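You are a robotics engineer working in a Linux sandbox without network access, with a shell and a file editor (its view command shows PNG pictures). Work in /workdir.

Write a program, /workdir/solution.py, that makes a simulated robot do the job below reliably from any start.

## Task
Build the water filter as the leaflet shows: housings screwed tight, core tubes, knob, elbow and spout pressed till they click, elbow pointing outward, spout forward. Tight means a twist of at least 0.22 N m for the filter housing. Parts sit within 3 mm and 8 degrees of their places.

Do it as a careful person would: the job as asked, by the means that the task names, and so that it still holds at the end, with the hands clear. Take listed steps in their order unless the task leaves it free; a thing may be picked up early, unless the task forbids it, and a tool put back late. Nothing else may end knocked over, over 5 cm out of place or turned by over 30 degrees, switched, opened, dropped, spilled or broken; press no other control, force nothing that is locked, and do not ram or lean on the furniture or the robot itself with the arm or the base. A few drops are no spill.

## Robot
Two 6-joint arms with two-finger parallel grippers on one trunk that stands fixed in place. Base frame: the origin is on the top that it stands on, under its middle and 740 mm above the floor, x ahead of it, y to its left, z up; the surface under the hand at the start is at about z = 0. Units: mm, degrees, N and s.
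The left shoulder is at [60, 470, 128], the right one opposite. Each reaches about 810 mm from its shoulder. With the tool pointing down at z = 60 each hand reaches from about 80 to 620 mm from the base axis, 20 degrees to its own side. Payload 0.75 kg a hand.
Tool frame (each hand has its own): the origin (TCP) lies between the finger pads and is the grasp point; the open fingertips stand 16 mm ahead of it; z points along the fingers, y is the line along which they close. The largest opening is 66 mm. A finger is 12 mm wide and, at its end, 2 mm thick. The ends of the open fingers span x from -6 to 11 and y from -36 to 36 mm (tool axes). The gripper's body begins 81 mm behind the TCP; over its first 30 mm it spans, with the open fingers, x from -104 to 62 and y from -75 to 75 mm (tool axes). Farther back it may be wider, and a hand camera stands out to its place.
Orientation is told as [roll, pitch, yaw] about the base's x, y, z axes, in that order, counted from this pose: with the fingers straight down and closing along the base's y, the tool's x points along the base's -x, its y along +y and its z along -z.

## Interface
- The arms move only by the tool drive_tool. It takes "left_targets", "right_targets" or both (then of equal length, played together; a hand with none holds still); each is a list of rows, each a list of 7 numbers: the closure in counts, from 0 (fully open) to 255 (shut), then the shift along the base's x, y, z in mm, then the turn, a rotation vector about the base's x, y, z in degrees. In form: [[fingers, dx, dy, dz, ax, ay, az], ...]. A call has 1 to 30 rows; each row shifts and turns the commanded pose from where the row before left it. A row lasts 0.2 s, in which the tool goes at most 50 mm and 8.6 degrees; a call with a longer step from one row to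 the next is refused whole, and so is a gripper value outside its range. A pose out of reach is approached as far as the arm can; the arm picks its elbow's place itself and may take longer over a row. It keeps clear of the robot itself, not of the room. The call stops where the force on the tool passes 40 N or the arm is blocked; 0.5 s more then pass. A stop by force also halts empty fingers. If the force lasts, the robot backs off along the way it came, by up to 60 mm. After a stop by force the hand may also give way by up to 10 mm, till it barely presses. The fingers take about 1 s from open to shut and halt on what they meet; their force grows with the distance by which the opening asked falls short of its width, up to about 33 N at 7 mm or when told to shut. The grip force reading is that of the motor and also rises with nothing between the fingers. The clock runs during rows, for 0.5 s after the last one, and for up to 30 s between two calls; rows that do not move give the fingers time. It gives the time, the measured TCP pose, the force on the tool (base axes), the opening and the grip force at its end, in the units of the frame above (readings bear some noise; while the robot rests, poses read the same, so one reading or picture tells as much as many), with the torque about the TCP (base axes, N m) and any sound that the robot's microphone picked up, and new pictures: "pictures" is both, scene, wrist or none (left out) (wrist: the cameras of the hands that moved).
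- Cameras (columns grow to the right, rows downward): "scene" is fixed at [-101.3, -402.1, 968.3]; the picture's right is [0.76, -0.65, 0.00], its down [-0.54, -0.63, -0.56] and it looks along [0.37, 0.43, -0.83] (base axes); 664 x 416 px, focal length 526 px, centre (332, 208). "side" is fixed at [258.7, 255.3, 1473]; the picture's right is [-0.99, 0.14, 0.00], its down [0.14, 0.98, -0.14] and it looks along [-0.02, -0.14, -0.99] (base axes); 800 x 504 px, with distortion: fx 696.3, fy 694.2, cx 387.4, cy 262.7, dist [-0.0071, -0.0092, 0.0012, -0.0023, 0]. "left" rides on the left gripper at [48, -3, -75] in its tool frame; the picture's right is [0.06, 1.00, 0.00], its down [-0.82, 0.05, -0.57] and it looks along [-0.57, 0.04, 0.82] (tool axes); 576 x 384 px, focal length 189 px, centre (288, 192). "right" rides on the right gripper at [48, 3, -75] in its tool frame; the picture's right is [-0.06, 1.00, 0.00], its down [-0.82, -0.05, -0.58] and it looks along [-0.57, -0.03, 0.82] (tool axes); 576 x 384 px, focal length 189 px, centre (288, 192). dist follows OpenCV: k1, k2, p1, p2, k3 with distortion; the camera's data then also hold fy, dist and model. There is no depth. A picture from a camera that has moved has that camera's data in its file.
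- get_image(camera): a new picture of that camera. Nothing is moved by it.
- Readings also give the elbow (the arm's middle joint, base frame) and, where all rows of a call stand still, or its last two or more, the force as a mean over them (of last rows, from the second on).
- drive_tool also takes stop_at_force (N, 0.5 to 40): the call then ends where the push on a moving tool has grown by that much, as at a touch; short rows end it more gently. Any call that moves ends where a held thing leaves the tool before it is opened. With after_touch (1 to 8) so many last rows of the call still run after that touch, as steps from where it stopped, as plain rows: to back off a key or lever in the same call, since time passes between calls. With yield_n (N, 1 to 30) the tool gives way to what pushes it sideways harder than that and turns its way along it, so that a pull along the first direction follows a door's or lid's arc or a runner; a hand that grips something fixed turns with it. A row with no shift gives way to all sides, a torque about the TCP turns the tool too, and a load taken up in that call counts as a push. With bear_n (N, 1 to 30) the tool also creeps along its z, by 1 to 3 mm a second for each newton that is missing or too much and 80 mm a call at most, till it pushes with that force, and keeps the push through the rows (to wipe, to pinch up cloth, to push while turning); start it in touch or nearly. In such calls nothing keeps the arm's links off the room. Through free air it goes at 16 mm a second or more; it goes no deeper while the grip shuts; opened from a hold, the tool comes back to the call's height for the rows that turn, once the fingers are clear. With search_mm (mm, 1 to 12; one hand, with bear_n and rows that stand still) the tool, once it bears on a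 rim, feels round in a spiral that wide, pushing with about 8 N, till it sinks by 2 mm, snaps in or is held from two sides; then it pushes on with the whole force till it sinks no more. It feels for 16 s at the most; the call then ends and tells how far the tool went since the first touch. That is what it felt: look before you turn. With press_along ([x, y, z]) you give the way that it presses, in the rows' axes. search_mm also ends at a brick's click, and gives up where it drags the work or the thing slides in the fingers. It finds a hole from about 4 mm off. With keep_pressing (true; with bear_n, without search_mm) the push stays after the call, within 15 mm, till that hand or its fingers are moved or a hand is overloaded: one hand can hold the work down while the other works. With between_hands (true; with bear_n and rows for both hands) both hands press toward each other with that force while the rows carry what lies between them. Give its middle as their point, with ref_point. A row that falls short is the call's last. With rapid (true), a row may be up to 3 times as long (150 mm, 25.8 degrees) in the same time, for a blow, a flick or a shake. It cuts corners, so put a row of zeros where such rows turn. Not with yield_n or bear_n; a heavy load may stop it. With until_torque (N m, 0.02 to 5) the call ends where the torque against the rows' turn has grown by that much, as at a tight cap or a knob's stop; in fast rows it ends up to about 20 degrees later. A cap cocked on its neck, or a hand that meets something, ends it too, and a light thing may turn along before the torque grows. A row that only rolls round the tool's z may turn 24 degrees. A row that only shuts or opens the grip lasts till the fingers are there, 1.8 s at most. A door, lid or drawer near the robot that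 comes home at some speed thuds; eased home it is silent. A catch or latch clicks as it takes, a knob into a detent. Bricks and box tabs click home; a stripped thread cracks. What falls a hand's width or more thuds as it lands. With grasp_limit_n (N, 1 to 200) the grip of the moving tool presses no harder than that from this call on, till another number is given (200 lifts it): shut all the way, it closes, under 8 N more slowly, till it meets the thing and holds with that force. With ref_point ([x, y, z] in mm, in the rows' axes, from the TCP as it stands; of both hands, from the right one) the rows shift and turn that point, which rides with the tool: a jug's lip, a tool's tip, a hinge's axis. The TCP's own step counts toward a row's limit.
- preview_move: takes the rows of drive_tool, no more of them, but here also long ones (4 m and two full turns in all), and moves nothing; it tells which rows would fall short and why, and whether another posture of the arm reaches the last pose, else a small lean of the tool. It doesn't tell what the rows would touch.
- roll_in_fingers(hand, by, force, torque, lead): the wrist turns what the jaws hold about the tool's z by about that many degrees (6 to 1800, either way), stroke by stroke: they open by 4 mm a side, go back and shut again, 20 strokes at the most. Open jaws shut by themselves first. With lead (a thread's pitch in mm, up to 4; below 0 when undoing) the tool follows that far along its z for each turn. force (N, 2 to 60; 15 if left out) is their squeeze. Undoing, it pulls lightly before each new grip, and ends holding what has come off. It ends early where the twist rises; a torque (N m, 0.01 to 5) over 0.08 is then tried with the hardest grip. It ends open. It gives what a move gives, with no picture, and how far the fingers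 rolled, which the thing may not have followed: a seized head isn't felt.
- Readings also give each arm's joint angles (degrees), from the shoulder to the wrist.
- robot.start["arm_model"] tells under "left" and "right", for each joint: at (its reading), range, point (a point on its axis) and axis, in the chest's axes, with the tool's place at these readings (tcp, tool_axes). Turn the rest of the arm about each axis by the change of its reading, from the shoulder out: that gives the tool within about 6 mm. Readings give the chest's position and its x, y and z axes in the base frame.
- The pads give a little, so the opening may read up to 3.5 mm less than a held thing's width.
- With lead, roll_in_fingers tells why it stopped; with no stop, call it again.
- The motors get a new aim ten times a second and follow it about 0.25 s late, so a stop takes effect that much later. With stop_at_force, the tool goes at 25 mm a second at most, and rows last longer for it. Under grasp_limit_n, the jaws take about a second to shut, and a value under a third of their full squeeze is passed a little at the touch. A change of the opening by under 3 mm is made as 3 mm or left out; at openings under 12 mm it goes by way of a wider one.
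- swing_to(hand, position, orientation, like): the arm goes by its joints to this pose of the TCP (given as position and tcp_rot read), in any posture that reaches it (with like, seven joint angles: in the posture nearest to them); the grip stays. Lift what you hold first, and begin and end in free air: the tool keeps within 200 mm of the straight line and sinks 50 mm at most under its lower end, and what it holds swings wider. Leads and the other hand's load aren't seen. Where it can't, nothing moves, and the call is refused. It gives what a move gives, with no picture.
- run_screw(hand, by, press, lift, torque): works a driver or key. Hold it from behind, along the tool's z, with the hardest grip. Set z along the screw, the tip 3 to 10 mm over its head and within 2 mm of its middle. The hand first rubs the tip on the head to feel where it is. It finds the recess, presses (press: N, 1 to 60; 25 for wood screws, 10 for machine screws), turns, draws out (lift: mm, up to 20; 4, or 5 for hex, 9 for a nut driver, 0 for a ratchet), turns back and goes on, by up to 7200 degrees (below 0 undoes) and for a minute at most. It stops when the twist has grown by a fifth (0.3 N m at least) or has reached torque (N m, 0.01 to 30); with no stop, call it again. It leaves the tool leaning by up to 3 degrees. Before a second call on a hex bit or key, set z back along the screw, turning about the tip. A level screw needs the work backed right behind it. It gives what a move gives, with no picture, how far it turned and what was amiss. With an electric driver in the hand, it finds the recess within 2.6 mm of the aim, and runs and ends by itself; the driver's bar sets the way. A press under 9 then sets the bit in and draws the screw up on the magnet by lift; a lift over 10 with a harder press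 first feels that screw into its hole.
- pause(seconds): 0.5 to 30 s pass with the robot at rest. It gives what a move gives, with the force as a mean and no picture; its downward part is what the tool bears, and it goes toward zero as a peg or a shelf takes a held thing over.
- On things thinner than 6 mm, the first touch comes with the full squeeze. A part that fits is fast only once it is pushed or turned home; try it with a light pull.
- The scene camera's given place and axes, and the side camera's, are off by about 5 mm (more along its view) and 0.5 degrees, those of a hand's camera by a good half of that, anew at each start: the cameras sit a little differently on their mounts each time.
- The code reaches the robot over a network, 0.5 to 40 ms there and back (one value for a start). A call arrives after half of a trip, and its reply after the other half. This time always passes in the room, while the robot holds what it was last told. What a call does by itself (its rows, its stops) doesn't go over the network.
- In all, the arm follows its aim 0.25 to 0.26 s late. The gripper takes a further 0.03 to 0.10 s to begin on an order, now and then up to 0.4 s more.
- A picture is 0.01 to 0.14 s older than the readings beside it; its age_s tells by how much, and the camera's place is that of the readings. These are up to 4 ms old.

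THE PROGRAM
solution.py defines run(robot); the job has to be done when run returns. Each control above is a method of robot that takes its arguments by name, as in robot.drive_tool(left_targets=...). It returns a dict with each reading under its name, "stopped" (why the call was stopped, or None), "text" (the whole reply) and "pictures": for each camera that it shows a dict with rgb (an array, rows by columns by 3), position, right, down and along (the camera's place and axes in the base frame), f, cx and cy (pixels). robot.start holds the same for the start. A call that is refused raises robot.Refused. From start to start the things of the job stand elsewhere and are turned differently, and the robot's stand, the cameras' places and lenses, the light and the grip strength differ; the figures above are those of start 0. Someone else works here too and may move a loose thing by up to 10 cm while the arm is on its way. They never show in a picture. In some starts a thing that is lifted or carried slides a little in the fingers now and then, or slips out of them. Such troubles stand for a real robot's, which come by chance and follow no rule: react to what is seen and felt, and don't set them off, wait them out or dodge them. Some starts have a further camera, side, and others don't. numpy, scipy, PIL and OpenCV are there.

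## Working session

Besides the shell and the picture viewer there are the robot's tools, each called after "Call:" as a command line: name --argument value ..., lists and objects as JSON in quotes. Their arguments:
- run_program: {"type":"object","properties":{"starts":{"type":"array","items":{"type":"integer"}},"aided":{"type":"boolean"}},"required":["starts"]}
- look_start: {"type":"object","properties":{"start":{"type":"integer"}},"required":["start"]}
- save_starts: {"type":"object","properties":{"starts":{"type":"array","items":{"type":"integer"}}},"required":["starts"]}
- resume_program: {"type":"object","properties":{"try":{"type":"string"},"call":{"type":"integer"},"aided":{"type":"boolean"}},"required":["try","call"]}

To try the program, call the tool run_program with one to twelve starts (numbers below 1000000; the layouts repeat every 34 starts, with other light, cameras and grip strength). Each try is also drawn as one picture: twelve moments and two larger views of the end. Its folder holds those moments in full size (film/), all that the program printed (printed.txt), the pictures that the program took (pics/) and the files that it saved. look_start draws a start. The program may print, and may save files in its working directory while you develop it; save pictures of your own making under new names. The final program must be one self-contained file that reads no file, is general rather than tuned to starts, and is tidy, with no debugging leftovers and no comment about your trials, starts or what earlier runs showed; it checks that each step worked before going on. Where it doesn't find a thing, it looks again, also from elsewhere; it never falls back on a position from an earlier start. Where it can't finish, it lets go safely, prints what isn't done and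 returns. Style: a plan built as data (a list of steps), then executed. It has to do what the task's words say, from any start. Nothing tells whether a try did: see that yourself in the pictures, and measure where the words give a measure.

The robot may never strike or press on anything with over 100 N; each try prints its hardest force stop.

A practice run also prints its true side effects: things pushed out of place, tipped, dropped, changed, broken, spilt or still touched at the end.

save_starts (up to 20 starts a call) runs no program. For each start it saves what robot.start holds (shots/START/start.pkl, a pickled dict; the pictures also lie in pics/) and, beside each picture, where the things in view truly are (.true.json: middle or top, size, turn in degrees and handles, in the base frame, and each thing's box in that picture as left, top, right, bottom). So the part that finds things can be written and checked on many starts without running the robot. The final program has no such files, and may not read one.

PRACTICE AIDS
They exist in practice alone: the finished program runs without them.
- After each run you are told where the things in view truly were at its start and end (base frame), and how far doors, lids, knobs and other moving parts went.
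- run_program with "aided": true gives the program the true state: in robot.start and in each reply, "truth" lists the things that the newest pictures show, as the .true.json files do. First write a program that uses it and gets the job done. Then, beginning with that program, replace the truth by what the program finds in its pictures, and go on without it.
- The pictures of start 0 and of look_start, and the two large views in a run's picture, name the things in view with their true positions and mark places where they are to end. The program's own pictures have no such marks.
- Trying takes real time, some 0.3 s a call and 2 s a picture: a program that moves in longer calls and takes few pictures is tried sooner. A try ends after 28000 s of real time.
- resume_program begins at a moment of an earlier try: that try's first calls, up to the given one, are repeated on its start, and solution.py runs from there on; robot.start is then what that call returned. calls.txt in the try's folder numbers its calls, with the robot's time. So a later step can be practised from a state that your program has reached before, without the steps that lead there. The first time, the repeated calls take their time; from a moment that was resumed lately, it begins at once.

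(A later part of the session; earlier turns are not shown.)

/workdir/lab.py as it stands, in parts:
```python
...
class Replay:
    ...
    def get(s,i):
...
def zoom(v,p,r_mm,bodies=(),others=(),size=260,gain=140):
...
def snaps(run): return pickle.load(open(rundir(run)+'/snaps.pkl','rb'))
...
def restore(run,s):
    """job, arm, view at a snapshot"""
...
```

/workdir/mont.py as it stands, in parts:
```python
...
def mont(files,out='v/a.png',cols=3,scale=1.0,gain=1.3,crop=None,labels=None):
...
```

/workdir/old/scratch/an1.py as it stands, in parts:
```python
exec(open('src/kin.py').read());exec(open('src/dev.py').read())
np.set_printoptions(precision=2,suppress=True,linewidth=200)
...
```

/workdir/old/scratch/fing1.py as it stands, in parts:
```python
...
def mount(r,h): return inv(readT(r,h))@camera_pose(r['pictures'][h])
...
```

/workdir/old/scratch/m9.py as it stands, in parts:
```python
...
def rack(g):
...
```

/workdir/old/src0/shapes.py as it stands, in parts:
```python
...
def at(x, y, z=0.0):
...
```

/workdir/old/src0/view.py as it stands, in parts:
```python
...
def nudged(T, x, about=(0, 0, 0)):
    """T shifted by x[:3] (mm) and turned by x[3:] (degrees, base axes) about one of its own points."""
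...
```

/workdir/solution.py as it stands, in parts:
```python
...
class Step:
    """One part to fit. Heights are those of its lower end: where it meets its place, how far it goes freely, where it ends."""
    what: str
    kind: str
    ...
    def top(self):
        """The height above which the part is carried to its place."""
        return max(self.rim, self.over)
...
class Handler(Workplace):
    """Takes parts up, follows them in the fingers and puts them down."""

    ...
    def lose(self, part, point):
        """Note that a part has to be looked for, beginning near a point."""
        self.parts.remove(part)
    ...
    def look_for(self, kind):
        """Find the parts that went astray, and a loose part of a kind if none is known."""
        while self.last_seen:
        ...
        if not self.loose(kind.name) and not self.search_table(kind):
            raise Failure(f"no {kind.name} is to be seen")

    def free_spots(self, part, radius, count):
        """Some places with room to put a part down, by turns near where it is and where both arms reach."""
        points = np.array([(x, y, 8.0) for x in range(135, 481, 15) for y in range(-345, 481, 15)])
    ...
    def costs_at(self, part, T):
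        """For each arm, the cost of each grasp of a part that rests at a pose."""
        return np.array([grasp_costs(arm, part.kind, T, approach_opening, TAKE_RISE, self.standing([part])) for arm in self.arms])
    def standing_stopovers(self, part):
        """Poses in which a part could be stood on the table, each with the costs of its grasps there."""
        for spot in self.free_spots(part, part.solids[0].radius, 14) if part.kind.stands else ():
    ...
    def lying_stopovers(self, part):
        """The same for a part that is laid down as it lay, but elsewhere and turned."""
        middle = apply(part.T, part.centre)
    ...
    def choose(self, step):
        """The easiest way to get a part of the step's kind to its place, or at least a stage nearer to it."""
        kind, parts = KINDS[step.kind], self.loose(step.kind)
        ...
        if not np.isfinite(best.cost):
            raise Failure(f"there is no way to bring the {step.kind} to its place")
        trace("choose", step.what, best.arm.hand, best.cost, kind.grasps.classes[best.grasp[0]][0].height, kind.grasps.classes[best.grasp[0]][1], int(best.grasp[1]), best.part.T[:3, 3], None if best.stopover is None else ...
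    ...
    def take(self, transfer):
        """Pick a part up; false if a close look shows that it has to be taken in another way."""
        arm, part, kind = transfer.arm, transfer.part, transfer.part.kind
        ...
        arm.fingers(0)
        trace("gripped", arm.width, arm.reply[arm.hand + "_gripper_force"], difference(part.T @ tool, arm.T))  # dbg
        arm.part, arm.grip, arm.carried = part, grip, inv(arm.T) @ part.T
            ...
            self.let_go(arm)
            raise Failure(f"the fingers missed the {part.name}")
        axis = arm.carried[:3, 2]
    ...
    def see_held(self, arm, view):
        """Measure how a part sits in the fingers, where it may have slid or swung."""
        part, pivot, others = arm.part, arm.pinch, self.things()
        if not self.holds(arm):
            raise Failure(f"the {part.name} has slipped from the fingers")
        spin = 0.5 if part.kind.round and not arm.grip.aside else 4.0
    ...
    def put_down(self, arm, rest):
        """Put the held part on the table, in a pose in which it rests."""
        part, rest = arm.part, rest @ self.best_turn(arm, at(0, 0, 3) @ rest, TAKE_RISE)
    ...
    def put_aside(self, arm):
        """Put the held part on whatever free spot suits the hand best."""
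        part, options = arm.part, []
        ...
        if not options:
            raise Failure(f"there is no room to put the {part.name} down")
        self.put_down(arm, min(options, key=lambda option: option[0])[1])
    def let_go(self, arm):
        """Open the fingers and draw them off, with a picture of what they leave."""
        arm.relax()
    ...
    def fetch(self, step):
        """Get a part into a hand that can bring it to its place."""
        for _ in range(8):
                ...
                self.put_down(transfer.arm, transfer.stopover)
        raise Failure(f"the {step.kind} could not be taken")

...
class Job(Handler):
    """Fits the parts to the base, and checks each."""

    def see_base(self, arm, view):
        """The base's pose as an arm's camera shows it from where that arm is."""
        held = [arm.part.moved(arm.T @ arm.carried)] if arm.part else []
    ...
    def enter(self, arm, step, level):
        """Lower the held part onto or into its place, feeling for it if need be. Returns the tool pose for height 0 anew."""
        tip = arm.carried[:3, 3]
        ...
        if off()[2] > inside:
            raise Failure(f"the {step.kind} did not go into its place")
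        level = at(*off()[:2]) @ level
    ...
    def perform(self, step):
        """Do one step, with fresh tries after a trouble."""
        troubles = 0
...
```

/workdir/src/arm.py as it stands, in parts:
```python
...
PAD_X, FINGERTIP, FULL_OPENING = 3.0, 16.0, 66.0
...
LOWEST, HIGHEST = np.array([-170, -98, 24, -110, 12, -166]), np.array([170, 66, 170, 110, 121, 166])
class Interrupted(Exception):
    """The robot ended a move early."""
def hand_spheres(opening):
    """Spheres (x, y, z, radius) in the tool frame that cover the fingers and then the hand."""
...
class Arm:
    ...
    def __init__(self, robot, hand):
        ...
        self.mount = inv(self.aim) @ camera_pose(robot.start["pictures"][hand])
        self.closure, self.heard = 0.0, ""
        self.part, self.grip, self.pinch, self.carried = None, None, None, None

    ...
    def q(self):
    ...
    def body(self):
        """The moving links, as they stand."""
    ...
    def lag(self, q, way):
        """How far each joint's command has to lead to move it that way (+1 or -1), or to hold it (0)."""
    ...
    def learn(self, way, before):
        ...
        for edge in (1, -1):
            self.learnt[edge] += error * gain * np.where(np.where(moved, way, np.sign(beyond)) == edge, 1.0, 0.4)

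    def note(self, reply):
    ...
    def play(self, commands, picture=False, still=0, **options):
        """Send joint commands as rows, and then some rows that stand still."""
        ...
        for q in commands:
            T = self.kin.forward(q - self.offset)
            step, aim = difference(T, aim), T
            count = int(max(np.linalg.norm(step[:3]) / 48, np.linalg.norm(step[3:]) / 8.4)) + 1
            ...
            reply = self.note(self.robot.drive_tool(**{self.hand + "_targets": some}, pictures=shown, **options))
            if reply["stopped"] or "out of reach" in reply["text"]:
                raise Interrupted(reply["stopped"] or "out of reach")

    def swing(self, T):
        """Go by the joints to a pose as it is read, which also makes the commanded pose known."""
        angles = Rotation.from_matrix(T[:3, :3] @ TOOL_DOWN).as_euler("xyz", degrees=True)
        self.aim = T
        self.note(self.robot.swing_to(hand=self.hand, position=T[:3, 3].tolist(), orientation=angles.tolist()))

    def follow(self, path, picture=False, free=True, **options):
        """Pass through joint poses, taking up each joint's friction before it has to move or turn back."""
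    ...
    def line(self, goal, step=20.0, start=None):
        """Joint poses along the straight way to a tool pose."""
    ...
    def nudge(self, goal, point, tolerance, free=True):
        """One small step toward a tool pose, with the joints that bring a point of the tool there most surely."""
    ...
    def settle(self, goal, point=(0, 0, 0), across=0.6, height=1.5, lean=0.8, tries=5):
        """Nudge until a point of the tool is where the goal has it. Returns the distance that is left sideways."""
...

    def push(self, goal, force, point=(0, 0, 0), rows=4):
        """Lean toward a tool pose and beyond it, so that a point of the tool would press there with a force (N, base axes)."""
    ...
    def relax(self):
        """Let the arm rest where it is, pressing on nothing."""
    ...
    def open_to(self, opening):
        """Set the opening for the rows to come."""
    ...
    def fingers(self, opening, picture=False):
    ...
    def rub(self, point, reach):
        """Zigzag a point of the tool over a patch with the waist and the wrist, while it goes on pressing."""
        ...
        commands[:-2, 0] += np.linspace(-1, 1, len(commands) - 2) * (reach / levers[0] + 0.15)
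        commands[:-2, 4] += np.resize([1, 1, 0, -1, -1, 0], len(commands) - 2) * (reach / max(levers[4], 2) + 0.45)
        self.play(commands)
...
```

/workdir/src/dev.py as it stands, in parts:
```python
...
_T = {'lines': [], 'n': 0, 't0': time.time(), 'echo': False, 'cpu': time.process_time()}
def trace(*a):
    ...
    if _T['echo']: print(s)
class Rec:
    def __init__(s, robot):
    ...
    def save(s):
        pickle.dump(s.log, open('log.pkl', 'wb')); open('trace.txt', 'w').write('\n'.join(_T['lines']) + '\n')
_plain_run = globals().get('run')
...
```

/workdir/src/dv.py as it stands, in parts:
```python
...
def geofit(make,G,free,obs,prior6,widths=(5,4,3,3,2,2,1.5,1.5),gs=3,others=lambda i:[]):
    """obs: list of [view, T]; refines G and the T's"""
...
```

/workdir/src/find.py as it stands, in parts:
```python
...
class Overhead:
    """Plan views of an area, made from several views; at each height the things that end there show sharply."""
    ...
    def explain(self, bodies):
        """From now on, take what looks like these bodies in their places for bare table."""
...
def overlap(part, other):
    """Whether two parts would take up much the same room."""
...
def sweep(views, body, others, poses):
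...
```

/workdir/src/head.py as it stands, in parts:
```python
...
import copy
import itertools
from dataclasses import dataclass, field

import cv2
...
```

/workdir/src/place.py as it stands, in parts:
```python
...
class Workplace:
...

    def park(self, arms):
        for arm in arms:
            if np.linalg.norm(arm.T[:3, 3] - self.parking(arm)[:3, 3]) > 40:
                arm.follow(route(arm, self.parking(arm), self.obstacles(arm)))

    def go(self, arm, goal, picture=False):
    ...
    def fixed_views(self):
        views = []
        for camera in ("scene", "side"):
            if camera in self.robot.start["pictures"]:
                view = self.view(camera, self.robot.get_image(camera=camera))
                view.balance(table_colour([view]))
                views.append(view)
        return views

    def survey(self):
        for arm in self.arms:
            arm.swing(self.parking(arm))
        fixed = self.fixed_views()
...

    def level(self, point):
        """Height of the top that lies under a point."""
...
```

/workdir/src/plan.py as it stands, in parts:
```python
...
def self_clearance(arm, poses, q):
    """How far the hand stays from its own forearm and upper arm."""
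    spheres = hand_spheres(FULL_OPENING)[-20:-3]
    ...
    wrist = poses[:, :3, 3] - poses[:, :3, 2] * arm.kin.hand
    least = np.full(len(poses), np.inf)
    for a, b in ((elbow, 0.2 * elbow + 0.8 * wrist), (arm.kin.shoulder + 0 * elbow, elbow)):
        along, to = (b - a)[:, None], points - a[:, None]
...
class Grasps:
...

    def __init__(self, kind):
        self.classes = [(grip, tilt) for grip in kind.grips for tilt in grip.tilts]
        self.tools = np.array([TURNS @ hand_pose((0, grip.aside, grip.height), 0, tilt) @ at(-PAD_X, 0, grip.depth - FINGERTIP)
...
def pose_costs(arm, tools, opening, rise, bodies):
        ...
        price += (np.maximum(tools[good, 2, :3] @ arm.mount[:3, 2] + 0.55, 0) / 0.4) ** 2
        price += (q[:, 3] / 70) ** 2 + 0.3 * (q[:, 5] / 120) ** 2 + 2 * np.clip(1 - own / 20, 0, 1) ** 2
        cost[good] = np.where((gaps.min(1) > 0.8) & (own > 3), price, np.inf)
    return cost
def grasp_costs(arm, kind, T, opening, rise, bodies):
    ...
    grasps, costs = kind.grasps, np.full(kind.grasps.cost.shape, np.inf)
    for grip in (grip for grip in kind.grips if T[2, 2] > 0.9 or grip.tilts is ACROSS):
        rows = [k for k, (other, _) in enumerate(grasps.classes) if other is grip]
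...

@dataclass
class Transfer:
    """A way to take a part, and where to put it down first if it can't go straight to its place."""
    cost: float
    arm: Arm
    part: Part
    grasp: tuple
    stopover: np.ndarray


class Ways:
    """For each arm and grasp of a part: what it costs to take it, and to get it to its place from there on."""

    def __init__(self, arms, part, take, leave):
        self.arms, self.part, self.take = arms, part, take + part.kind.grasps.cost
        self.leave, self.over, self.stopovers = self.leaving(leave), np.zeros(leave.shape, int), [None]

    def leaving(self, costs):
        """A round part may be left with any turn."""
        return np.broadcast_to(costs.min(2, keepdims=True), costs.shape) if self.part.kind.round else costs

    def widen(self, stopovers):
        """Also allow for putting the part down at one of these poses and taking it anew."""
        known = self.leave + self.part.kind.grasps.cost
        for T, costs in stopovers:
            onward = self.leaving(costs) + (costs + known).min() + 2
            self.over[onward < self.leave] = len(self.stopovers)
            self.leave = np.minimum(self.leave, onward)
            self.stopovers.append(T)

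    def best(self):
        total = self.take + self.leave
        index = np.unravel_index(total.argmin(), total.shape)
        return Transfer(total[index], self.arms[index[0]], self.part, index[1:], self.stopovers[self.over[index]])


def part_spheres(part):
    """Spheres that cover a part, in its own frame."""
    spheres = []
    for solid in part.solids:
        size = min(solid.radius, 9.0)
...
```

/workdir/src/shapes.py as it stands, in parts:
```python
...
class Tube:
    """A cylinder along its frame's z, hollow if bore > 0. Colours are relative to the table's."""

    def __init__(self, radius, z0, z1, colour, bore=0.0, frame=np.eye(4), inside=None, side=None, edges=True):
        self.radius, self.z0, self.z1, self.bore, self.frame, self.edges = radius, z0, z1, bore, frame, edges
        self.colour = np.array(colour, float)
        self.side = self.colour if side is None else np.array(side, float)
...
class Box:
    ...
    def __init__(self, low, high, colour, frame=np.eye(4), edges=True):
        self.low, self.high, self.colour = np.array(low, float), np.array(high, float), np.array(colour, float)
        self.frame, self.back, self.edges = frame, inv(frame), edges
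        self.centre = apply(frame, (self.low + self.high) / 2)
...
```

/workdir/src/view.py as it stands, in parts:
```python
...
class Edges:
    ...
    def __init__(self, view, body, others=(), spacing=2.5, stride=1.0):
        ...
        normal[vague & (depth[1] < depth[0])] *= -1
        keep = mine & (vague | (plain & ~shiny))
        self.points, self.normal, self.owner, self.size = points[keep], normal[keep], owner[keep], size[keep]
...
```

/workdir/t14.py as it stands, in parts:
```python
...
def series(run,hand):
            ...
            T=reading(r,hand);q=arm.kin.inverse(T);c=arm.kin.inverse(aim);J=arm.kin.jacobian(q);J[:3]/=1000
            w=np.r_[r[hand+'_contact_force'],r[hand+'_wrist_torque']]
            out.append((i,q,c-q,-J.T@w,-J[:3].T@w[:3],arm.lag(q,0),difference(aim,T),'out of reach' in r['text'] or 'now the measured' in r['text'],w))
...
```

View /workdir/v/a.png

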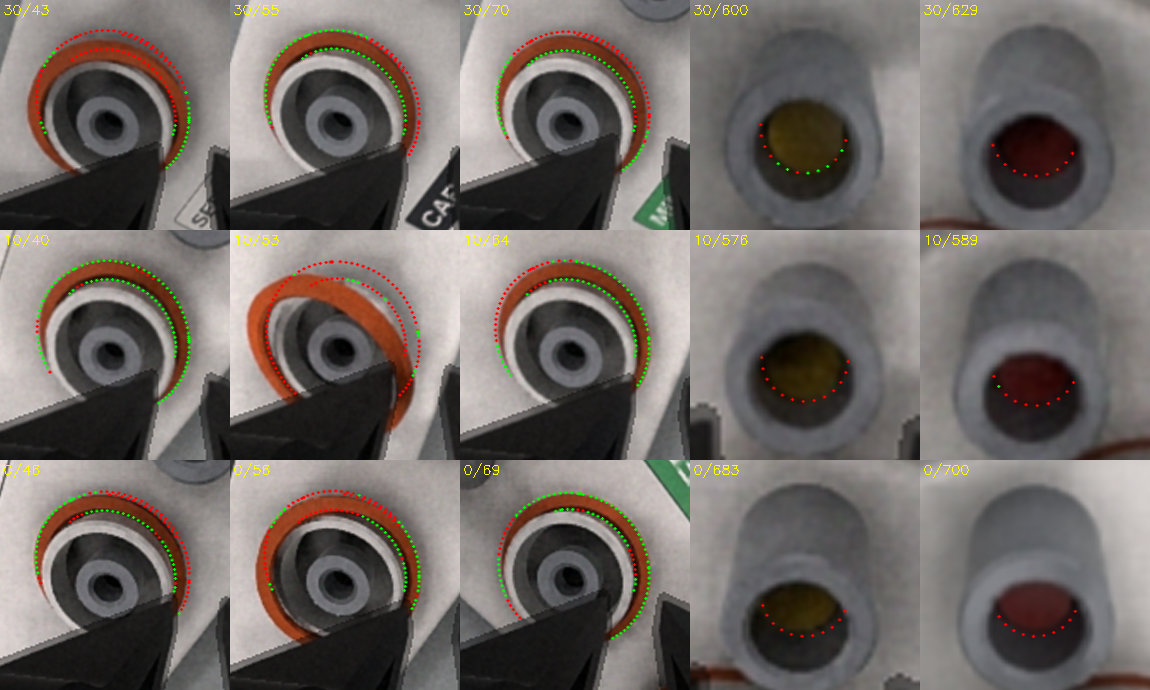

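```bash
cd /workdir && cat > t24.py <<'EOF'
exec(open('lab.py').read())
O=[];oth=[];JJ=[]
for run in ('013_start0','013_start30','013_start10'):
    S=snaps(run)
    for k,s in enumerate(S):
        if s['tag']=='confirm' and s['parts'][s['part']][0]=='housing' and s['reach']>=8:
            j,arm,v=restore(run,s);p=j.parts[s['part']]
            if j.confirm(v,p,s['reach'],0.45):
                T=p.T.copy();T[2,3]=0 if T[2,2]>.9 else 28.4;O.append([v,T]);oth.append([b.moved(b.T.copy()) for b in j.things([p])])
mk=lambda G:[Tube(G['r'],0,G['h'],WHITE,G['b']),Tube(G['r2'],G['h'],G['h2'],GLASS),Tube(G['r3'],G['h2'],G['h3'],WHITE)]
G=geofit(mk,dict(r=28.2,h=16,b=24,r2=26.1,h2=108,r3=28.2,h3=116),['r','h','b','r2','h2','r3','h3'],O,(2,2,.3,.1,.1,2),widths=(4,3,2,2,1.5,1.5),others=lambda i:oth[i])
ims=[zoom(v,apply(T,(0,0,58)),75,[Body('h',mk(G),T)],o,size=300) for (v,T),o in zip(O,oth)]
print(len(O));mont(ims[::2][:12],labels=['']*12,cols=4,scale=1,gain=1)
EOF
python t24.py
```

```text
rms 0.38 r=29.00(0.03) h=13.12(0.11) b=24.00(1.50) r2=25.90(0.02) h2=106.32(0.06) r3=28.15(0.02) h3=114.28(0.06)
34
```

View /workdir/v/a.png

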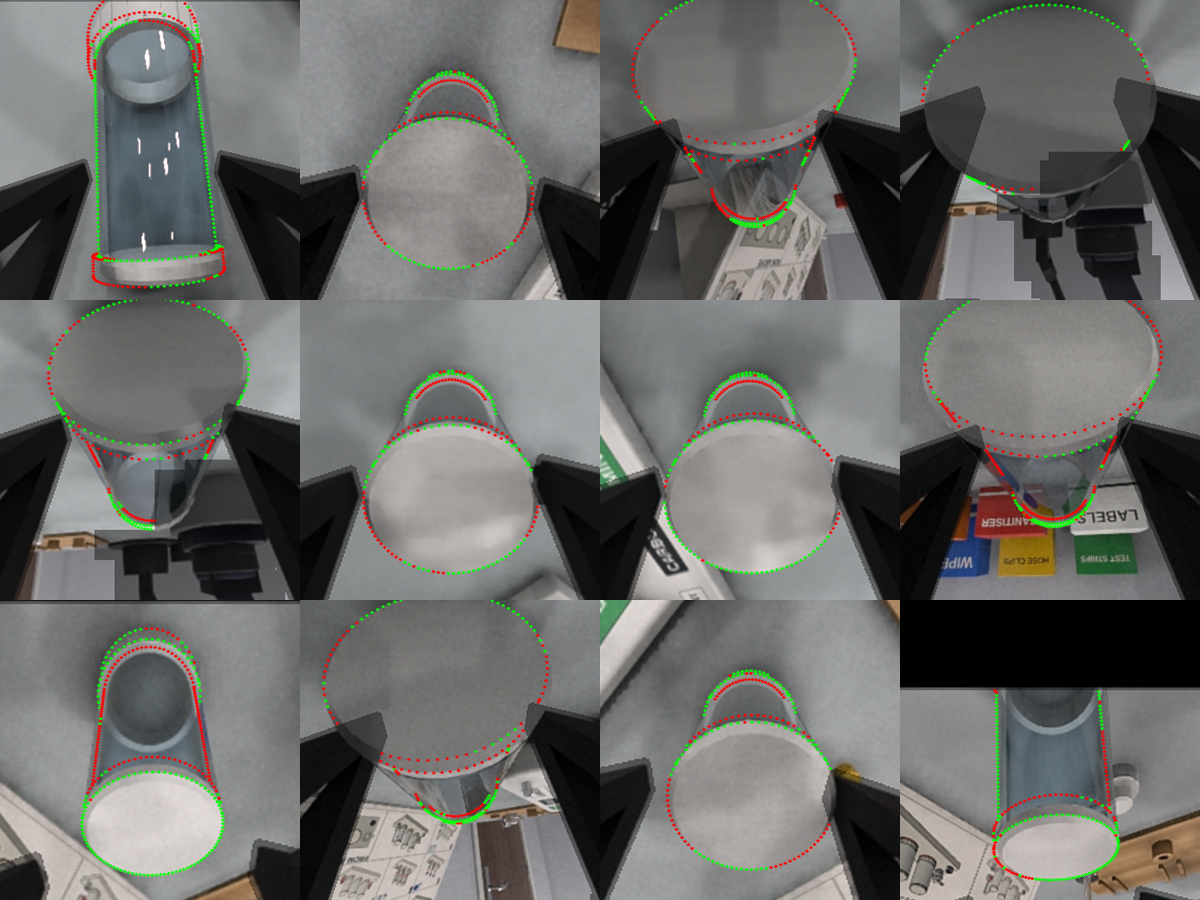

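```bash
cd /workdir && for s in 0 6 10 13 23 30; do echo -n "$s: "; grep -E "\] route" runs/013_start$s/trace.txt | awk '{printf "%s%s ", $1,$3}' | cut -c1-500; echo; done; grep -h -E "\] base [0-9]+ [0-9]+ " runs/013_*/trace.txt | awk '{r=$3/($4+0.01); if (r<0.62 || $4<150) printf "%s%d/%d ", $1,$3,$4; n++} END{print "of",n}'; ./tr.sh 013_start0 478 522 170 | grep -v -E "settle|held|confirm"
```

```text
0: [490]-21.90 

6: 
10: 
13: 
23: 
30: 
[248]115/117 [367]96/99 [379]72/72 [473]131/144 [729]107/138 [739]101/128 [221]112/126 [340]146/146 [469]135/138 [479]145/145 [631]65/99 [390]38/43 [403]41/41 [405]116/133 [209]101/117 [330]97/115 [714]77/86 [726]67/76 of 226
[478] choose mineral housing right 9.27 92 -60 12 [60.35 -93.41 29.18] [0. 0. 1. 135. -300. 0.]
[480] TOLD stopped in row 2 (right hand): the force on the tool passed its limit at 47 N (the readings are from after the stop); the commanded pose is now the measured on
[480] TROUBLE mineral housing stopped in row 2 (right hand): the force on the tool passed its limit at 47 N (the readings are from after the stop); the commanded pose is 
[482] choose mineral housing right 9.17 92 -60 12 [52.97 -91.47 28.53] [0. 0. 1. 195. -330. 0.]
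[483] choose mineral housing right 9.30 92 -60 12 [70.02 -90.89 29.42] [0. 0. 1. 195. -330. 0.]
[489] gripped 54.20 32.60 [-2.51 -15.94 -12.23 -1.61 0.64 -0.88]
[490] route -21.90 17
[492] stood [0.82 2.98 -1.14 -0.02 -1.13 -0.06]
[495] choose mineral housing right 0.04 111 0 12 [201.16 -320.83 -0.24] None
[500] gripped 54.20 32.10 [-0.01 -1.45 0.11 -0.22 0.3 0.08]
[502] base 295 305 [-0.59 -0.69 0.31 -0.07 0.04 0.14]
[511] enter [2.22 3.34 47.12 1.29 -0.58 0.06] [8.0, 15.4, 12.1]
[512] rubbed 2.50 [1.42 1.89 44.15 0.87 -0.58 0.17] [-4.3, -2.0, -5.4]
[514] rubbed 4.00 [-1.24 -0.53 44.17 0.37 -0.22 0.34] [4.1, 5.7, 7.7]
[514] TROUBLE mineral housing the housing did not go into its place
[518] stood [2.27 -0.07 -0.86 0.56 -0.13 -0.3 ]
[521] choose mineral housing right 0.03 111 0 12 [170.29 -52.42 -0.87] None
```

```bash
cd /workdir && cp -r src old/src_013 && python - <<'EOF'
import re
def sub(f,a,b,n=1):
    s=open(f).read(); assert s.count(a)>=1,(f,a); assert n==0 or s.count(a)==n,(f,a,s.count(a)); open(f,'w').write(s.replace(a,b))
# ---- parts
s=open('src/parts.py').read()
s=s[:s.index('@dataclass\nclass Grip')]+'''@dataclass
class Grip:
    """A pinch across a part's axis. Tilts are those of the fingers from that axis; depth is how far the tips overlap."""
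    height: float
    width: float
    depth: float
    tilts: tuple
    cost: float = 0.0
    aside: float = 0.0
    lying: bool = False


@dataclass
class Kind:
    """A sort of part: its shape about its own z, how it may rest on a top, how it is held, and where fingertips press it."""
    name: str
    solids: list
    rests: list
    grips: list
    thumb: Grip = None
    round: bool = True
    stands: bool = True
    grasps: object = field(default=None, repr=False)


UPRIGHT, THUMB_GAP = np.eye(4), 4.0
STEEP, ACROSS = (0, 10, -10, 20, -20, 30, -30, 40, -40, 50, -50), (30, -30, 45, -45, 60, -60, 75, -75, 90, -90)


def across(height, width, depth, cost, tilts=ACROSS):
    return Grip(height, width, depth, tilts, cost, lying=True)


def thumb(height, opening, tilts=STEEP[:7]):
    return Grip(height + THUMB_GAP, opening, 0, tilts)


KINDS = {kind.name: kind for kind in [
    Kind("ring", [Tube(29, 0, 5, ORANGE, 23.8)], [UPRIGHT],
         [Grip(3.7, 6, 2, STEEP[:7], aside=aside) for aside in (26.4, -26.4)], thumb(5, 52, STEEP[:5])),
    Kind("tube", [Tube(4.9, 0, 108, GREY)], [lying(108, 5)],
         [Grip(66, 10, 16, (0, 10, 20, 30)), across(70, 10, 3, 3)], thumb(108, 0), stands=False),
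    *[Kind(name + " cartridge", cartridge_solids(colour), [UPRIGHT, lying(70, 18.5)],
           [Grip(55, 37, 14, STEEP), across(45, 37, 10, 3)], thumb(70, 24))
      for name, colour in (("white", WHITE), ("black", BLACK), ("green", GREEN))],
    Kind("disc", [Tube(21, 0, 3.6, BLUE, 5.4), Tube(11, 3.6, 16, BLUE, 5.4)], [UPRIGHT],
         [Grip(11, 22, 5, STEEP), Grip(12, 22, 4, STEEP, 0.5)], thumb(3.6, 30)),
    Kind("housing", [Tube(28.5, 0, 15, WHITE, 24), Tube(26, 15, 106.5, GLASS), Tube(28.2, 106.5, 114.5, WHITE)],
         [lying(114.5, 28.5), UPRIGHT],
         [Grip(110, 57, 14, (0, 10, -10, 20, 30)), Grip(110, 57, 14, (-20, -30), 1.5), across(72, 56, 12, 1), across(92, 56, 12, 1)]),
    *[Kind(name, [Tube(7.85, 0, 16, colour, creases=False)], [UPRIGHT, lying(16, 8)],
           [Grip(12.5, 16, 4, STEEP), across(12.5, 16, 3, 3)], thumb(16, 0, STEEP[:3]))
      for name, colour in (("strainer", YELLOW), ("valve", RED))],
    Kind("knob", [Tube(13.1, 0, 15.4, BLACK)], [UPRIGHT],
         [Grip(9.5, 26, 6, STEEP), Grip(11, 26, 4.5, STEEP, 0.5)], thumb(15.4, 0)),
    Kind("elbow", [Tube(17.7, 0, 12.1, WHITE), Tube(11, 12.1, 25.2, WHITE), rod((0, 0, 19.6), (33.8, 0, 19.6), 3.8, WHITE)],
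         [UPRIGHT], [Grip(8, 35, 5, STEEP), Grip(9, 35, 3.5, STEEP, 0.5)], thumb(25.2, 0), round=False),
    Kind("spout", spout_solids(), [spout_lying(1), spout_lying(-1), UPRIGHT],
         [Grip(11, 34, 6, (30, 40, 50)), Grip(33, 9.5, 8, (30, 40, 50), 2.5), Grip(85, 9.5, 16, STEEP[:9], 6),
          *[across(height, 9.5, 8, 2, (45, 60, 75, 90)) for height in (40, 55, 70)],
          *[across(height, 9.5, 8, 5, (-75, -90)) for height in (45, 65)]], thumb(18, 22, (30, 40, 50)), round=False),
]}


class Part(Body):
    def __init__(self, kind, T=None):
        super().__init__(kind.name, kind.solids, T)
        self.kind, self.seat = kind, None
'''
open('src/parts.py','w').write(s)
sub('src/shapes.py','''    def __init__(self, radius, z0, z1, colour, bore=0.0, frame=np.eye(4), inside=None, side=None, edges=True):
        self.radius, self.z0, self.z1, self.bore, self.frame, self.edges = radius, z0, z1, bore, frame, edges
''','''    def __init__(self, radius, z0, z1, colour, bore=0.0, frame=np.eye(4), inside=None, side=None, edges=True, creases=True):
        self.radius, self.z0, self.z1, self.bore, self.frame = radius, z0, z1, bore, frame
        self.edges, self.creases = edges, creases
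''')
sub('src/shapes.py','''    """A cylinder along its frame's z, hollow if bore > 0. Colours are relative to the table's."""''',
'''    """A cylinder along its frame's z, hollow if bore > 0. Colours are relative to the table's.
    Pictures are searched for its edges if it has edges, and for more than its outline if it has creases."""''')
sub('src/shapes.py','''        self.frame, self.back, self.edges = frame, inv(frame), edges''','''        self.frame, self.back, self.edges, self.creases = frame, inv(frame), edges, True''')
sub('src/view.py','''        keep = mine & (vague | (plain & ~shiny))''','''        keep = mine & (vague | (plain & ~shiny)) & (rim | np.array([solid.creases for solid in body.solids])[owner])''')
# ---- arm
sub('src/arm.py','''        self.closure, self.heard = 0.0, ""
''','''        self.closure, self.heard, self.shunned = 0.0, "", []
''')
sub('src/arm.py','''            self.learnt[edge] += error * gain * np.where(np.where(moved, way, np.sign(beyond)) == edge, 1.0, 0.4)
''','''            share = np.where(np.where(moved, way, np.sign(beyond)) == edge, 1.0, 0.4)
            self.learnt[edge] = np.clip(self.learnt[edge] + error * gain * share, -1.2, 1.2)
''')
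sub('src/arm.py','''            T = self.kin.forward(q - self.offset)
''','''            T = self.kin.forward(np.clip(q - self.offset, LOWEST - 3, HIGHEST + 3))
''')
sub('src/arm.py','''            if reply["stopped"] or "out of reach" in reply["text"]:
                raise Interrupted(reply["stopped"] or "out of reach")

    def swing(self, T):
        """Go by the joints to a pose as it is read, which also makes the commanded pose known."""
        angles = Rotation.from_matrix(T[:3, :3] @ TOOL_DOWN).as_euler("xyz", degrees=True)
        self.aim = T
        self.note(self.robot.swing_to(hand=self.hand, position=T[:3, 3].tolist(), orientation=angles.tolist()))
''','''            if reply["stopped"]:
                raise Interrupted(reply["stopped"])
            if "out of reach" in reply["text"]:
                self.aim = self.kin.forward(self.q - self.offset + self.lag(self.q, 0))
                raise Interrupted("a pose was out of reach")

    def swing(self, T):
        """Go by the joints to a pose as it is read."""
        angles = Rotation.from_matrix(T[:3, :3] @ TOOL_DOWN).as_euler("xyz", degrees=True)
        reply = self.robot.swing_to(hand=self.hand, position=T[:3, 3].tolist(), orientation=angles.tolist(),
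                                    like=self.reply[self.hand + "_joint angles"])
        self.aim = T
        self.note(reply)

    def resync(self):
        """Command the present aim outright, since rows only add to it and their sum drifts."""
        before = self.T  # dbg
        with suppress(self.robot.Refused):
            self.swing(self.aim)
        trace("resync", self.hand, difference(self.T, before)[:3], self.learnt[1], self.learnt[-1])  # dbg
''')
sub('src/arm.py','''    def push(self, goal, force, point=(0, 0, 0), rows=4):''','''    def sink(self, goal, point):
        """Go down toward a tool pose in small steps, each from where the last one ended, so that no force builds up.
        Returns how far above the goal a point of the tool has come to rest."""
        above, stalls = difference(self.T, goal, point)[2], 0
        while above > 0.8 and stalls < 2:
            self.nudge(at(0, 0, max(above - 3, -0.3) - 1.5 * stalls) @ goal, point, np.array([0.6, 0.6, 0.8, 0.8, 0.8, 1.6]), free=False)
            before, above = above, difference(self.T, goal, point)[2]
            stalls = stalls + 1 if before - above < 0.6 else 0
            trace("sink", difference(self.T, goal, point), self.reply[self.hand + "_contact_force"])  # dbg
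        return above

    def push(self, goal, force, point=(0, 0, 0), rows=4):''')
sub('src/arm.py','''        commands[:-2, 4] += np.resize([1, 1, 0, -1, -1, 0], len(commands) - 2) * (reach / max(levers[4], 2) + 0.45)''',
'''        commands[:-2, 4] += np.resize([1, 1, 0, -1, -1, 0], len(commands) - 2) * (reach / max(levers[4], 2) + 0.24 + 0.08 * levers[4])''')
sub('src/head.py','''import itertools
''','''import itertools
from contextlib import suppress
''')
# ---- plan
sub('src/plan.py','''    def __init__(self, kind):
        self.classes = [(grip, tilt) for grip in kind.grips for tilt in grip.tilts]''','''    def __init__(self, kind, grips):
        self.classes = [(grip, tilt) for grip in grips for tilt in grip.tilts]''')
sub('src/plan.py','''    """How far the hand stays from its own forearm and upper arm."""''','''    """How far the hand stays from its own arm, and from the room round its shoulder that the robot keeps free."""''')
sub('src/plan.py','''    least = np.full(len(poses), np.inf)
    for a, b in''','''    least = np.linalg.norm(poses[:, :3, 3] - 70 * poses[:, :3, 2] - np.r_[arm.kin.shoulder[:2], 60], axis=1) - 180
    for a, b in''')
sub('src/plan.py''','''2 * np.clip(1 - own / 20, 0, 1) ** 2
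''','''4 * np.clip(1 - own / 25, 0, 1) ** 2
        for T in arm.shunned:
            alike = np.einsum("nij,ij->n", tools[good, :3, :3], T[:3, :3]) > 2.85
            price += 4 * (alike & (np.linalg.norm(tools[good, :3, 3] - T[:3, 3], axis=1) < 25))
''')
sub('src/plan.py','''T[2, 2] > 0.9 or grip.tilts is ACROSS)''','''T[2, 2] > 0.9 or grip.lying)''')
EOF
cat > src/job.py <<'EOF'


# ---------------------------------------------------------------- handling the parts

TAKE_RISE = 45.0
FINGERTIPS = np.array([PAD_X, 0, FINGERTIP])


@dataclass
class Step:
    """One part to fit. Heights are those of its lower end: where it meets its place, how far it goes freely
    while it is held, where it ends, and what it has to pass over on the way."""
    what: str
    kind: str
    place: tuple
    rim: float
    free: float
    seat: float
    fasten: str = "lay"
    pointing: float = 0.0
    over: float = 0.0

    @property
    def top(self):
        """The height above which the part is carried to its place."""
        return max(self.rim, self.over)

    @property
    def inside(self):
        """Below this height the part has surely gone in; after a very short way that can't be felt."""
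        way = self.rim - self.free
        return self.rim - min(way / 2, 3) if way > 3.2 else np.inf

    def pose(self, height):
        return at(*self.place, height) @ spun(self.pointing)


class Handler(Workplace):
    """Takes parts up, follows them in the fingers and puts them down."""

    def __init__(self, robot):
        super().__init__(robot)
        self.last_seen = []
        for kind in KINDS.values():
            kind.grasps = Grasps(kind, kind.grips)

    def loose(self, name):
        return [part for part in self.parts if part.name == name and part.seat is None]

    def lose(self, part, point):
        """Note that a part has to be looked for, beginning near a point."""
        self.parts.remove(part)
        self.last_seen.append((part.kind, np.array(point)))

    def look_for(self, kind):
        """Find the parts that went astray, and a loose part of a kind if none is known."""
        while self.last_seen:
            self.search_near(*self.last_seen.pop())
        if not self.loose(kind.name) and not self.search_table(kind):
            raise Failure(f"no {kind.name} is to be seen")

    def free_spots(self, part, radius, count):
        """Some places with room to put a part down, by turns near where it is and where both arms reach."""
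        points = np.array([(x, y, 8.0) for x in range(135, 481, 15) for y in range(-345, 481, 15)])
        room = np.min([body.gap(points, radius + 60) for body in self.standing([part])], axis=0) - radius
        anchors, spots = [(2 * apply(part.T, part.centre) + self.base.T[:3, 3]) / 3, (250, 0, 0)], []
        while len(spots) < count and room.max() > 14:
            worth = np.where(room > 14, np.minimum(room, 50) - 0.2 * np.linalg.norm(points - anchors[len(spots) % 2], axis=1), -np.inf)
            spots.append(at(*points[worth.argmax(), :2]))
            room[np.linalg.norm(points - points[worth.argmax()], axis=1) < 50] = 0
        return spots

    def costs_at(self, part, T):
        """For each arm, the cost of each grasp of a part that rests at a pose."""
        return np.array([grasp_costs(arm, part.kind, T, approach_opening, TAKE_RISE, self.standing([part])) for arm in self.arms])

    def standing_stopovers(self, part):
        """Poses in which a part could be stood on the table, each with the costs of its grasps there."""
        for spot in self.free_spots(part, part.solids[0].radius, 14) if part.kind.stands else ():
            costs = self.costs_at(part, at(0, 0, 1) @ spot)
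            for turns in range(1 if part.kind.round else len(TURNS)):
                yield spot @ TURNS[turns], np.roll(costs, -turns, 2)

    def lying_stopovers(self, part):
        """The same for a part that is laid down as it lay, but elsewhere and turned."""
        middle = apply(part.T, part.centre)
        rest = at(-middle[0], -middle[1], -self.level(middle)) @ part.T
        for spot in self.free_spots(part, 0.85 * part.reach, 4) if part.T[2, 2] < 0.9 else ():
            for turning in TURNS[::2]:
                yield spot @ turning @ rest, self.costs_at(part, spot @ turning @ rest)

    def choose(self, step):
        """The easiest way to get a part of the step's kind to its place, or at least a stage nearer to it."""
        kind, parts = KINDS[step.kind], self.loose(step.kind)
        target, rise = self.base.T @ step.pose(step.free + 1.5), step.top - step.free + 12
        leave = np.array([grasp_costs(arm, kind, target, release_opening, rise, self.standing()) for arm in self.arms])
        leave += np.array([[10.0 * grip.lying] for grip, _ in kind.grasps.classes])
        ways = [Ways(self.arms, part, self.costs_at(part, part.T), leave) for part in parts]
        for enough, stopovers in ((5, self.standing_stopovers), (13, self.lying_stopovers)):
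            if min(way.best().cost for way in ways) > enough:
                for way in ways:
                    way.widen(stopovers(way.part))
        best = min((way.best() for way in ways), key=lambda transfer: transfer.cost)
        if not np.isfinite(best.cost):
            raise Failure(f"there is no way to bring the {step.kind} to its place")
        trace("choose", step.what, best.arm.hand, best.cost, kind.grasps.classes[best.grasp[0]][0].height, kind.grasps.classes[best.grasp[0]][1], int(best.grasp[1]), best.part.T[:3, 3], None if best.stopover is None else best.stopover[:3, 2:].T.ravel())  # dbg
        return best

    def confirm(self, view, part, reach):
        """A loose part's pose as a close view shows it, or None if it is not there."""
        keep("confirm", self, view.arm, part=self.parts.index(part), reach=reach)  # dbg
        kind, others, upright = part.kind, self.things([part]), part.T[2, 2] > 0.9
        if any(np.linalg.norm(part.T[:3, 3] - T[:3, 3]) < 6 for T in self.racked(kind)) and kind.name != "ring":
            reach = min(reach, 6)
        shifts = np.linspace(-reach, reach, 2 * int(reach / 1.3) + 1)
        yaws = (0,) if kind.round and upright else (-8, -4, 0, 4, 8)
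        swept = sweep([view], part, others, spread(part.T, shifts, shifts, yaws))

        def tested(guess):
            return examine([view], part.moved(guess), others, (3, 3, 1.0, 0.3, 0.3, 6), (4, 2.5, 1.5, 1.5))

        tried = [tested(part.T), tested(swept)]
        if upright and not kind.round and reach > 3:
            tried += [tested(swept @ spun(yaw)) for yaw in range(20, 360, 20)]
        score, T = max(tried, key=lambda option: option[0])
        if 0.15 < score < 0.5:
            nearer = [tested(at(*unit(view.eye - apply(T, part.centre)) * way) @ T) for way in (-5, 5)]
            score, T = max([(score, T)] + [(other - 0.1, pose_) for other, pose_ in nearer], key=lambda option: option[0])
        trace("confirm", part.name, score, difference(T, part.T, part.centre), np.sort([s for s, _ in tried])[::-1][:3])  # dbg
        if score < 0.32:
            return None
        change = difference(T, part.T, part.centre)
        part.T = nudged(part.T, change * (1, 1, 0, 0, 0, 1), part.centre)
        return T

    def holds(self, arm):
        return -4 < arm.width - arm.grip.width < 2

    def take(self, transfer):
        """Pick a part up; false if a close look shows that it has to be taken in another way."""
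        arm, part, kind = transfer.arm, transfer.part, transfer.part.kind
        grip, tool = kind.grasps.classes[transfer.grasp[0]][0], kind.grasps.tools[transfer.grasp]
        planned = part.T @ tool
        arm.shunned.append(planned)
        arm.open_to(approach_opening(grip))
        self.go(arm, backed_off(planned, part, 26), picture=True)
        seen = self.confirm(self.view(arm.hand, arm.reply), part, 14)
        if seen is None:
            self.lose(part, apply(part.T, part.centre))
            return False
        change = difference(part.T @ tool, planned)
        if np.linalg.norm(change[:3]) > 6 or np.linalg.norm(change[3:]) > 10:
            arm.shunned.pop()
            return False
        above = backed_off(seen @ tool, part.moved(seen), 5)
        arm.follow(arm.line(above) + arm.line(seen @ tool, 10, above), picture=True)
        closer = self.confirm(self.view(arm.hand, arm.reply), part, 3)
        seen = seen if closer is None else closer
        if arm.settle(seen @ tool, across=1.3, height=1.2, lean=1.5, tries=3) > 5:
            raise Failure(f"something keeps the fingers from the {part.name}")
        arm.fingers(0)
        trace("gripped", arm.width, arm.reply[arm.hand + "_gripper_force"], difference(seen @ tool, arm.T))  # dbg
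        arm.part, arm.grip, arm.carried = part, grip, inv(arm.T) @ seen
        arm.pinch = apply(tool, FINGERTIPS - grip.depth * EZ)
        if not self.holds(arm):
            self.let_go(arm)
            raise Failure(f"the fingers missed the {part.name}")
        axis = arm.carried[:3, 2]
        arm.carried = nudged(arm.carried, np.r_[0, -apply(arm.carried, arm.pinch)[1], 0, np.degrees(np.cross(axis, axis * (1, 0, 1)))], arm.pinch)
        arm.follow(arm.line(at(0, 0, 35) @ arm.T, 10), picture=True, free=False)
        arm.shunned.pop()
        self.see_held(arm, self.view(arm.hand, arm.reply))
        return True

    def see_held(self, arm, view):
        """Measure how a part sits in the fingers, where it may have slid or swung."""
        keep("held", self, arm)  # dbg
        part, pivot, others = arm.part, arm.pinch, self.things()
        if not self.holds(arm):
            raise Failure(f"the {part.name} has slipped from the fingers")
        spin = 0.5 if part.kind.round and not arm.grip.aside else 4.0

        def fitted(carried, prior):
            T, agreed, count = fit([view], part.moved(arm.T @ carried), others, prior, widths=(5, 3, 2, 1.5, 1.5),
                                   place=lambda x: arm.T @ nudged(carried, x, pivot))
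            return agreed / (count + 20), inv(arm.T) @ T

        firm = fitted(arm.carried, np.array([1.5, 0.7, 0.8, 2.0 if arm.grip.aside else 0.4, 0.6, spin]))
        slides = [arm.T @ nudged(arm.carried, np.array([x, 0, z, 0, swing, 0]), pivot)
                  for x in np.arange(-7.5, 8, 1.5) for z in np.arange(-9, 10, 1.5) for swing in range(-24, 25, 3)]
        guess = inv(arm.T) @ sweep([view], part.moved(arm.T @ firm[1]), others, np.array(slides))
        slid = fitted(guess, np.array([2.5, 0.7, 2.5, 3.0 if arm.grip.aside else 0.7, 4.0, spin]))
        trace("held", part.name, arm.width, "SLID" * bool(slid[0] > firm[0] + 0.11), firm[0], difference(firm[1], arm.carried, pivot), slid[0], difference(slid[1], arm.carried, pivot))  # dbg
        arm.carried = slid[1] if slid[0] > firm[0] + 0.11 else firm[1]

    def best_turn(self, arm, target, rise):
        """The turn about its own axis with which a held part is most easily left at a pose, or None if it can't be."""
        turns = TURNS if arm.part.kind.round else TURNS[:1]
        costs = pose_costs(arm, target @ turns @ inv(arm.carried), release_opening(arm.grip), rise, self.standing())
        return turns[costs.argmin()] if np.isfinite(costs.min()) else None

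    def finger_room(self, arm, rest):
        """How far above a resting pose the held part has to stay, to keep the fingertips off the table."""
        tips = hand_spheres(arm.width)[:12]
        return max(0.0, 1.5 - np.min(apply(rest @ inv(arm.carried), tips[:, :3])[:, 2] - tips[:, 3]))

    def put_down(self, arm, rest):
        """Put the held part on the table, in a pose in which it rests."""
        part, turning = arm.part, self.best_turn(arm, at(0, 0, 3 + self.finger_room(arm, rest)) @ rest, TAKE_RISE)
        if turning is None:
            raise Failure(f"the {part.name} sits badly in the fingers")
        rest = rest @ turning
        self.go(arm, at(0, 0, 20 + self.finger_room(arm, rest)) @ rest @ inv(arm.carried), picture=True)
        self.see_held(arm, self.view(arm.hand, arm.reply))
        level = at(0, 0, self.finger_room(arm, rest)) @ rest @ inv(arm.carried)
        arm.follow(arm.line(at(0, 0, 2) @ level, 6), free=False)
        arm.sink(at(0, 0, -5) @ level, apply(arm.carried, (0, 0, 0) if rest[2, 2] > 0.9 else part.centre))
        trace("stood", difference(arm.T @ arm.carried, rest))  # dbg
        self.let_go(arm)
        part.T = at(*difference(part.T, rest)[:2]) @ rest
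        if self.confirm(self.view(arm.hand, arm.reply), part, 8) is None:
            self.lose(part, part.T[:3, 3])

    def put_aside(self, arm):
        """Put the held part on whatever free spot suits the hand best."""
        part, options = arm.part, []
        part.T = arm.T @ arm.carried
        for rest in part.kind.rests:
            upright = rest[2, 2] > 0.9
            rolls = TURNS if part.kind.round and not upright else TURNS[:1]
            for spot in self.free_spots(part, part.solids[0].radius if upright else 0.85 * part.reach, 6):
                for roll in rolls:
                    tools = at(0, 0, 3 + self.finger_room(arm, rest @ roll)) @ spot @ TURNS @ rest @ roll @ inv(arm.carried)
                    costs = pose_costs(arm, tools, release_opening(arm.grip), TAKE_RISE, self.standing())
                    options.append((costs.min() + 5 * (not upright), spot @ TURNS[costs.argmin()] @ rest @ roll))
        if not options:
            raise Failure(f"there is no room to put the {part.name} down")
        self.put_down(arm, min(options, key=lambda option: option[0])[1])

    def let_go(self, arm):
        """Open the fingers and draw them off, with a picture of what they leave."""
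        arm.relax()
        part, part.T, arm.part = arm.part, arm.T @ arm.carried, None
        arm.fingers(release_opening(arm.grip))
        arm.follow(arm.line(backed_off(arm.T, part, 22), 12), picture=True)

    def fetch(self, step):
        """Get a part into a hand that can bring it to its place."""
        for _ in range(8):
            self.look_for(KINDS[step.kind])
            transfer = self.choose(step)
            if self.take(transfer):
                if transfer.stopover is None:
                    return transfer.arm
                self.put_down(transfer.arm, transfer.stopover)
        raise Failure(f"the {step.kind} could not be taken")


# ---------------------------------------------------------------- fitting the parts

TRIES = 7
SCREW_GRIP, STROKE, RUN_DOWN, NEARLY_DOWN, MOST_TURN = 148.0, 240.0, 1020.0, 1060.0, 1700.0
TIGHT, MOST_TWIST = 0.45, 0.8
CHECK_LOOKS = [(0, -25, 200, -12), (60, 20, 200, -5), (-60, 20, 200, -5)]


class Job(Handler):
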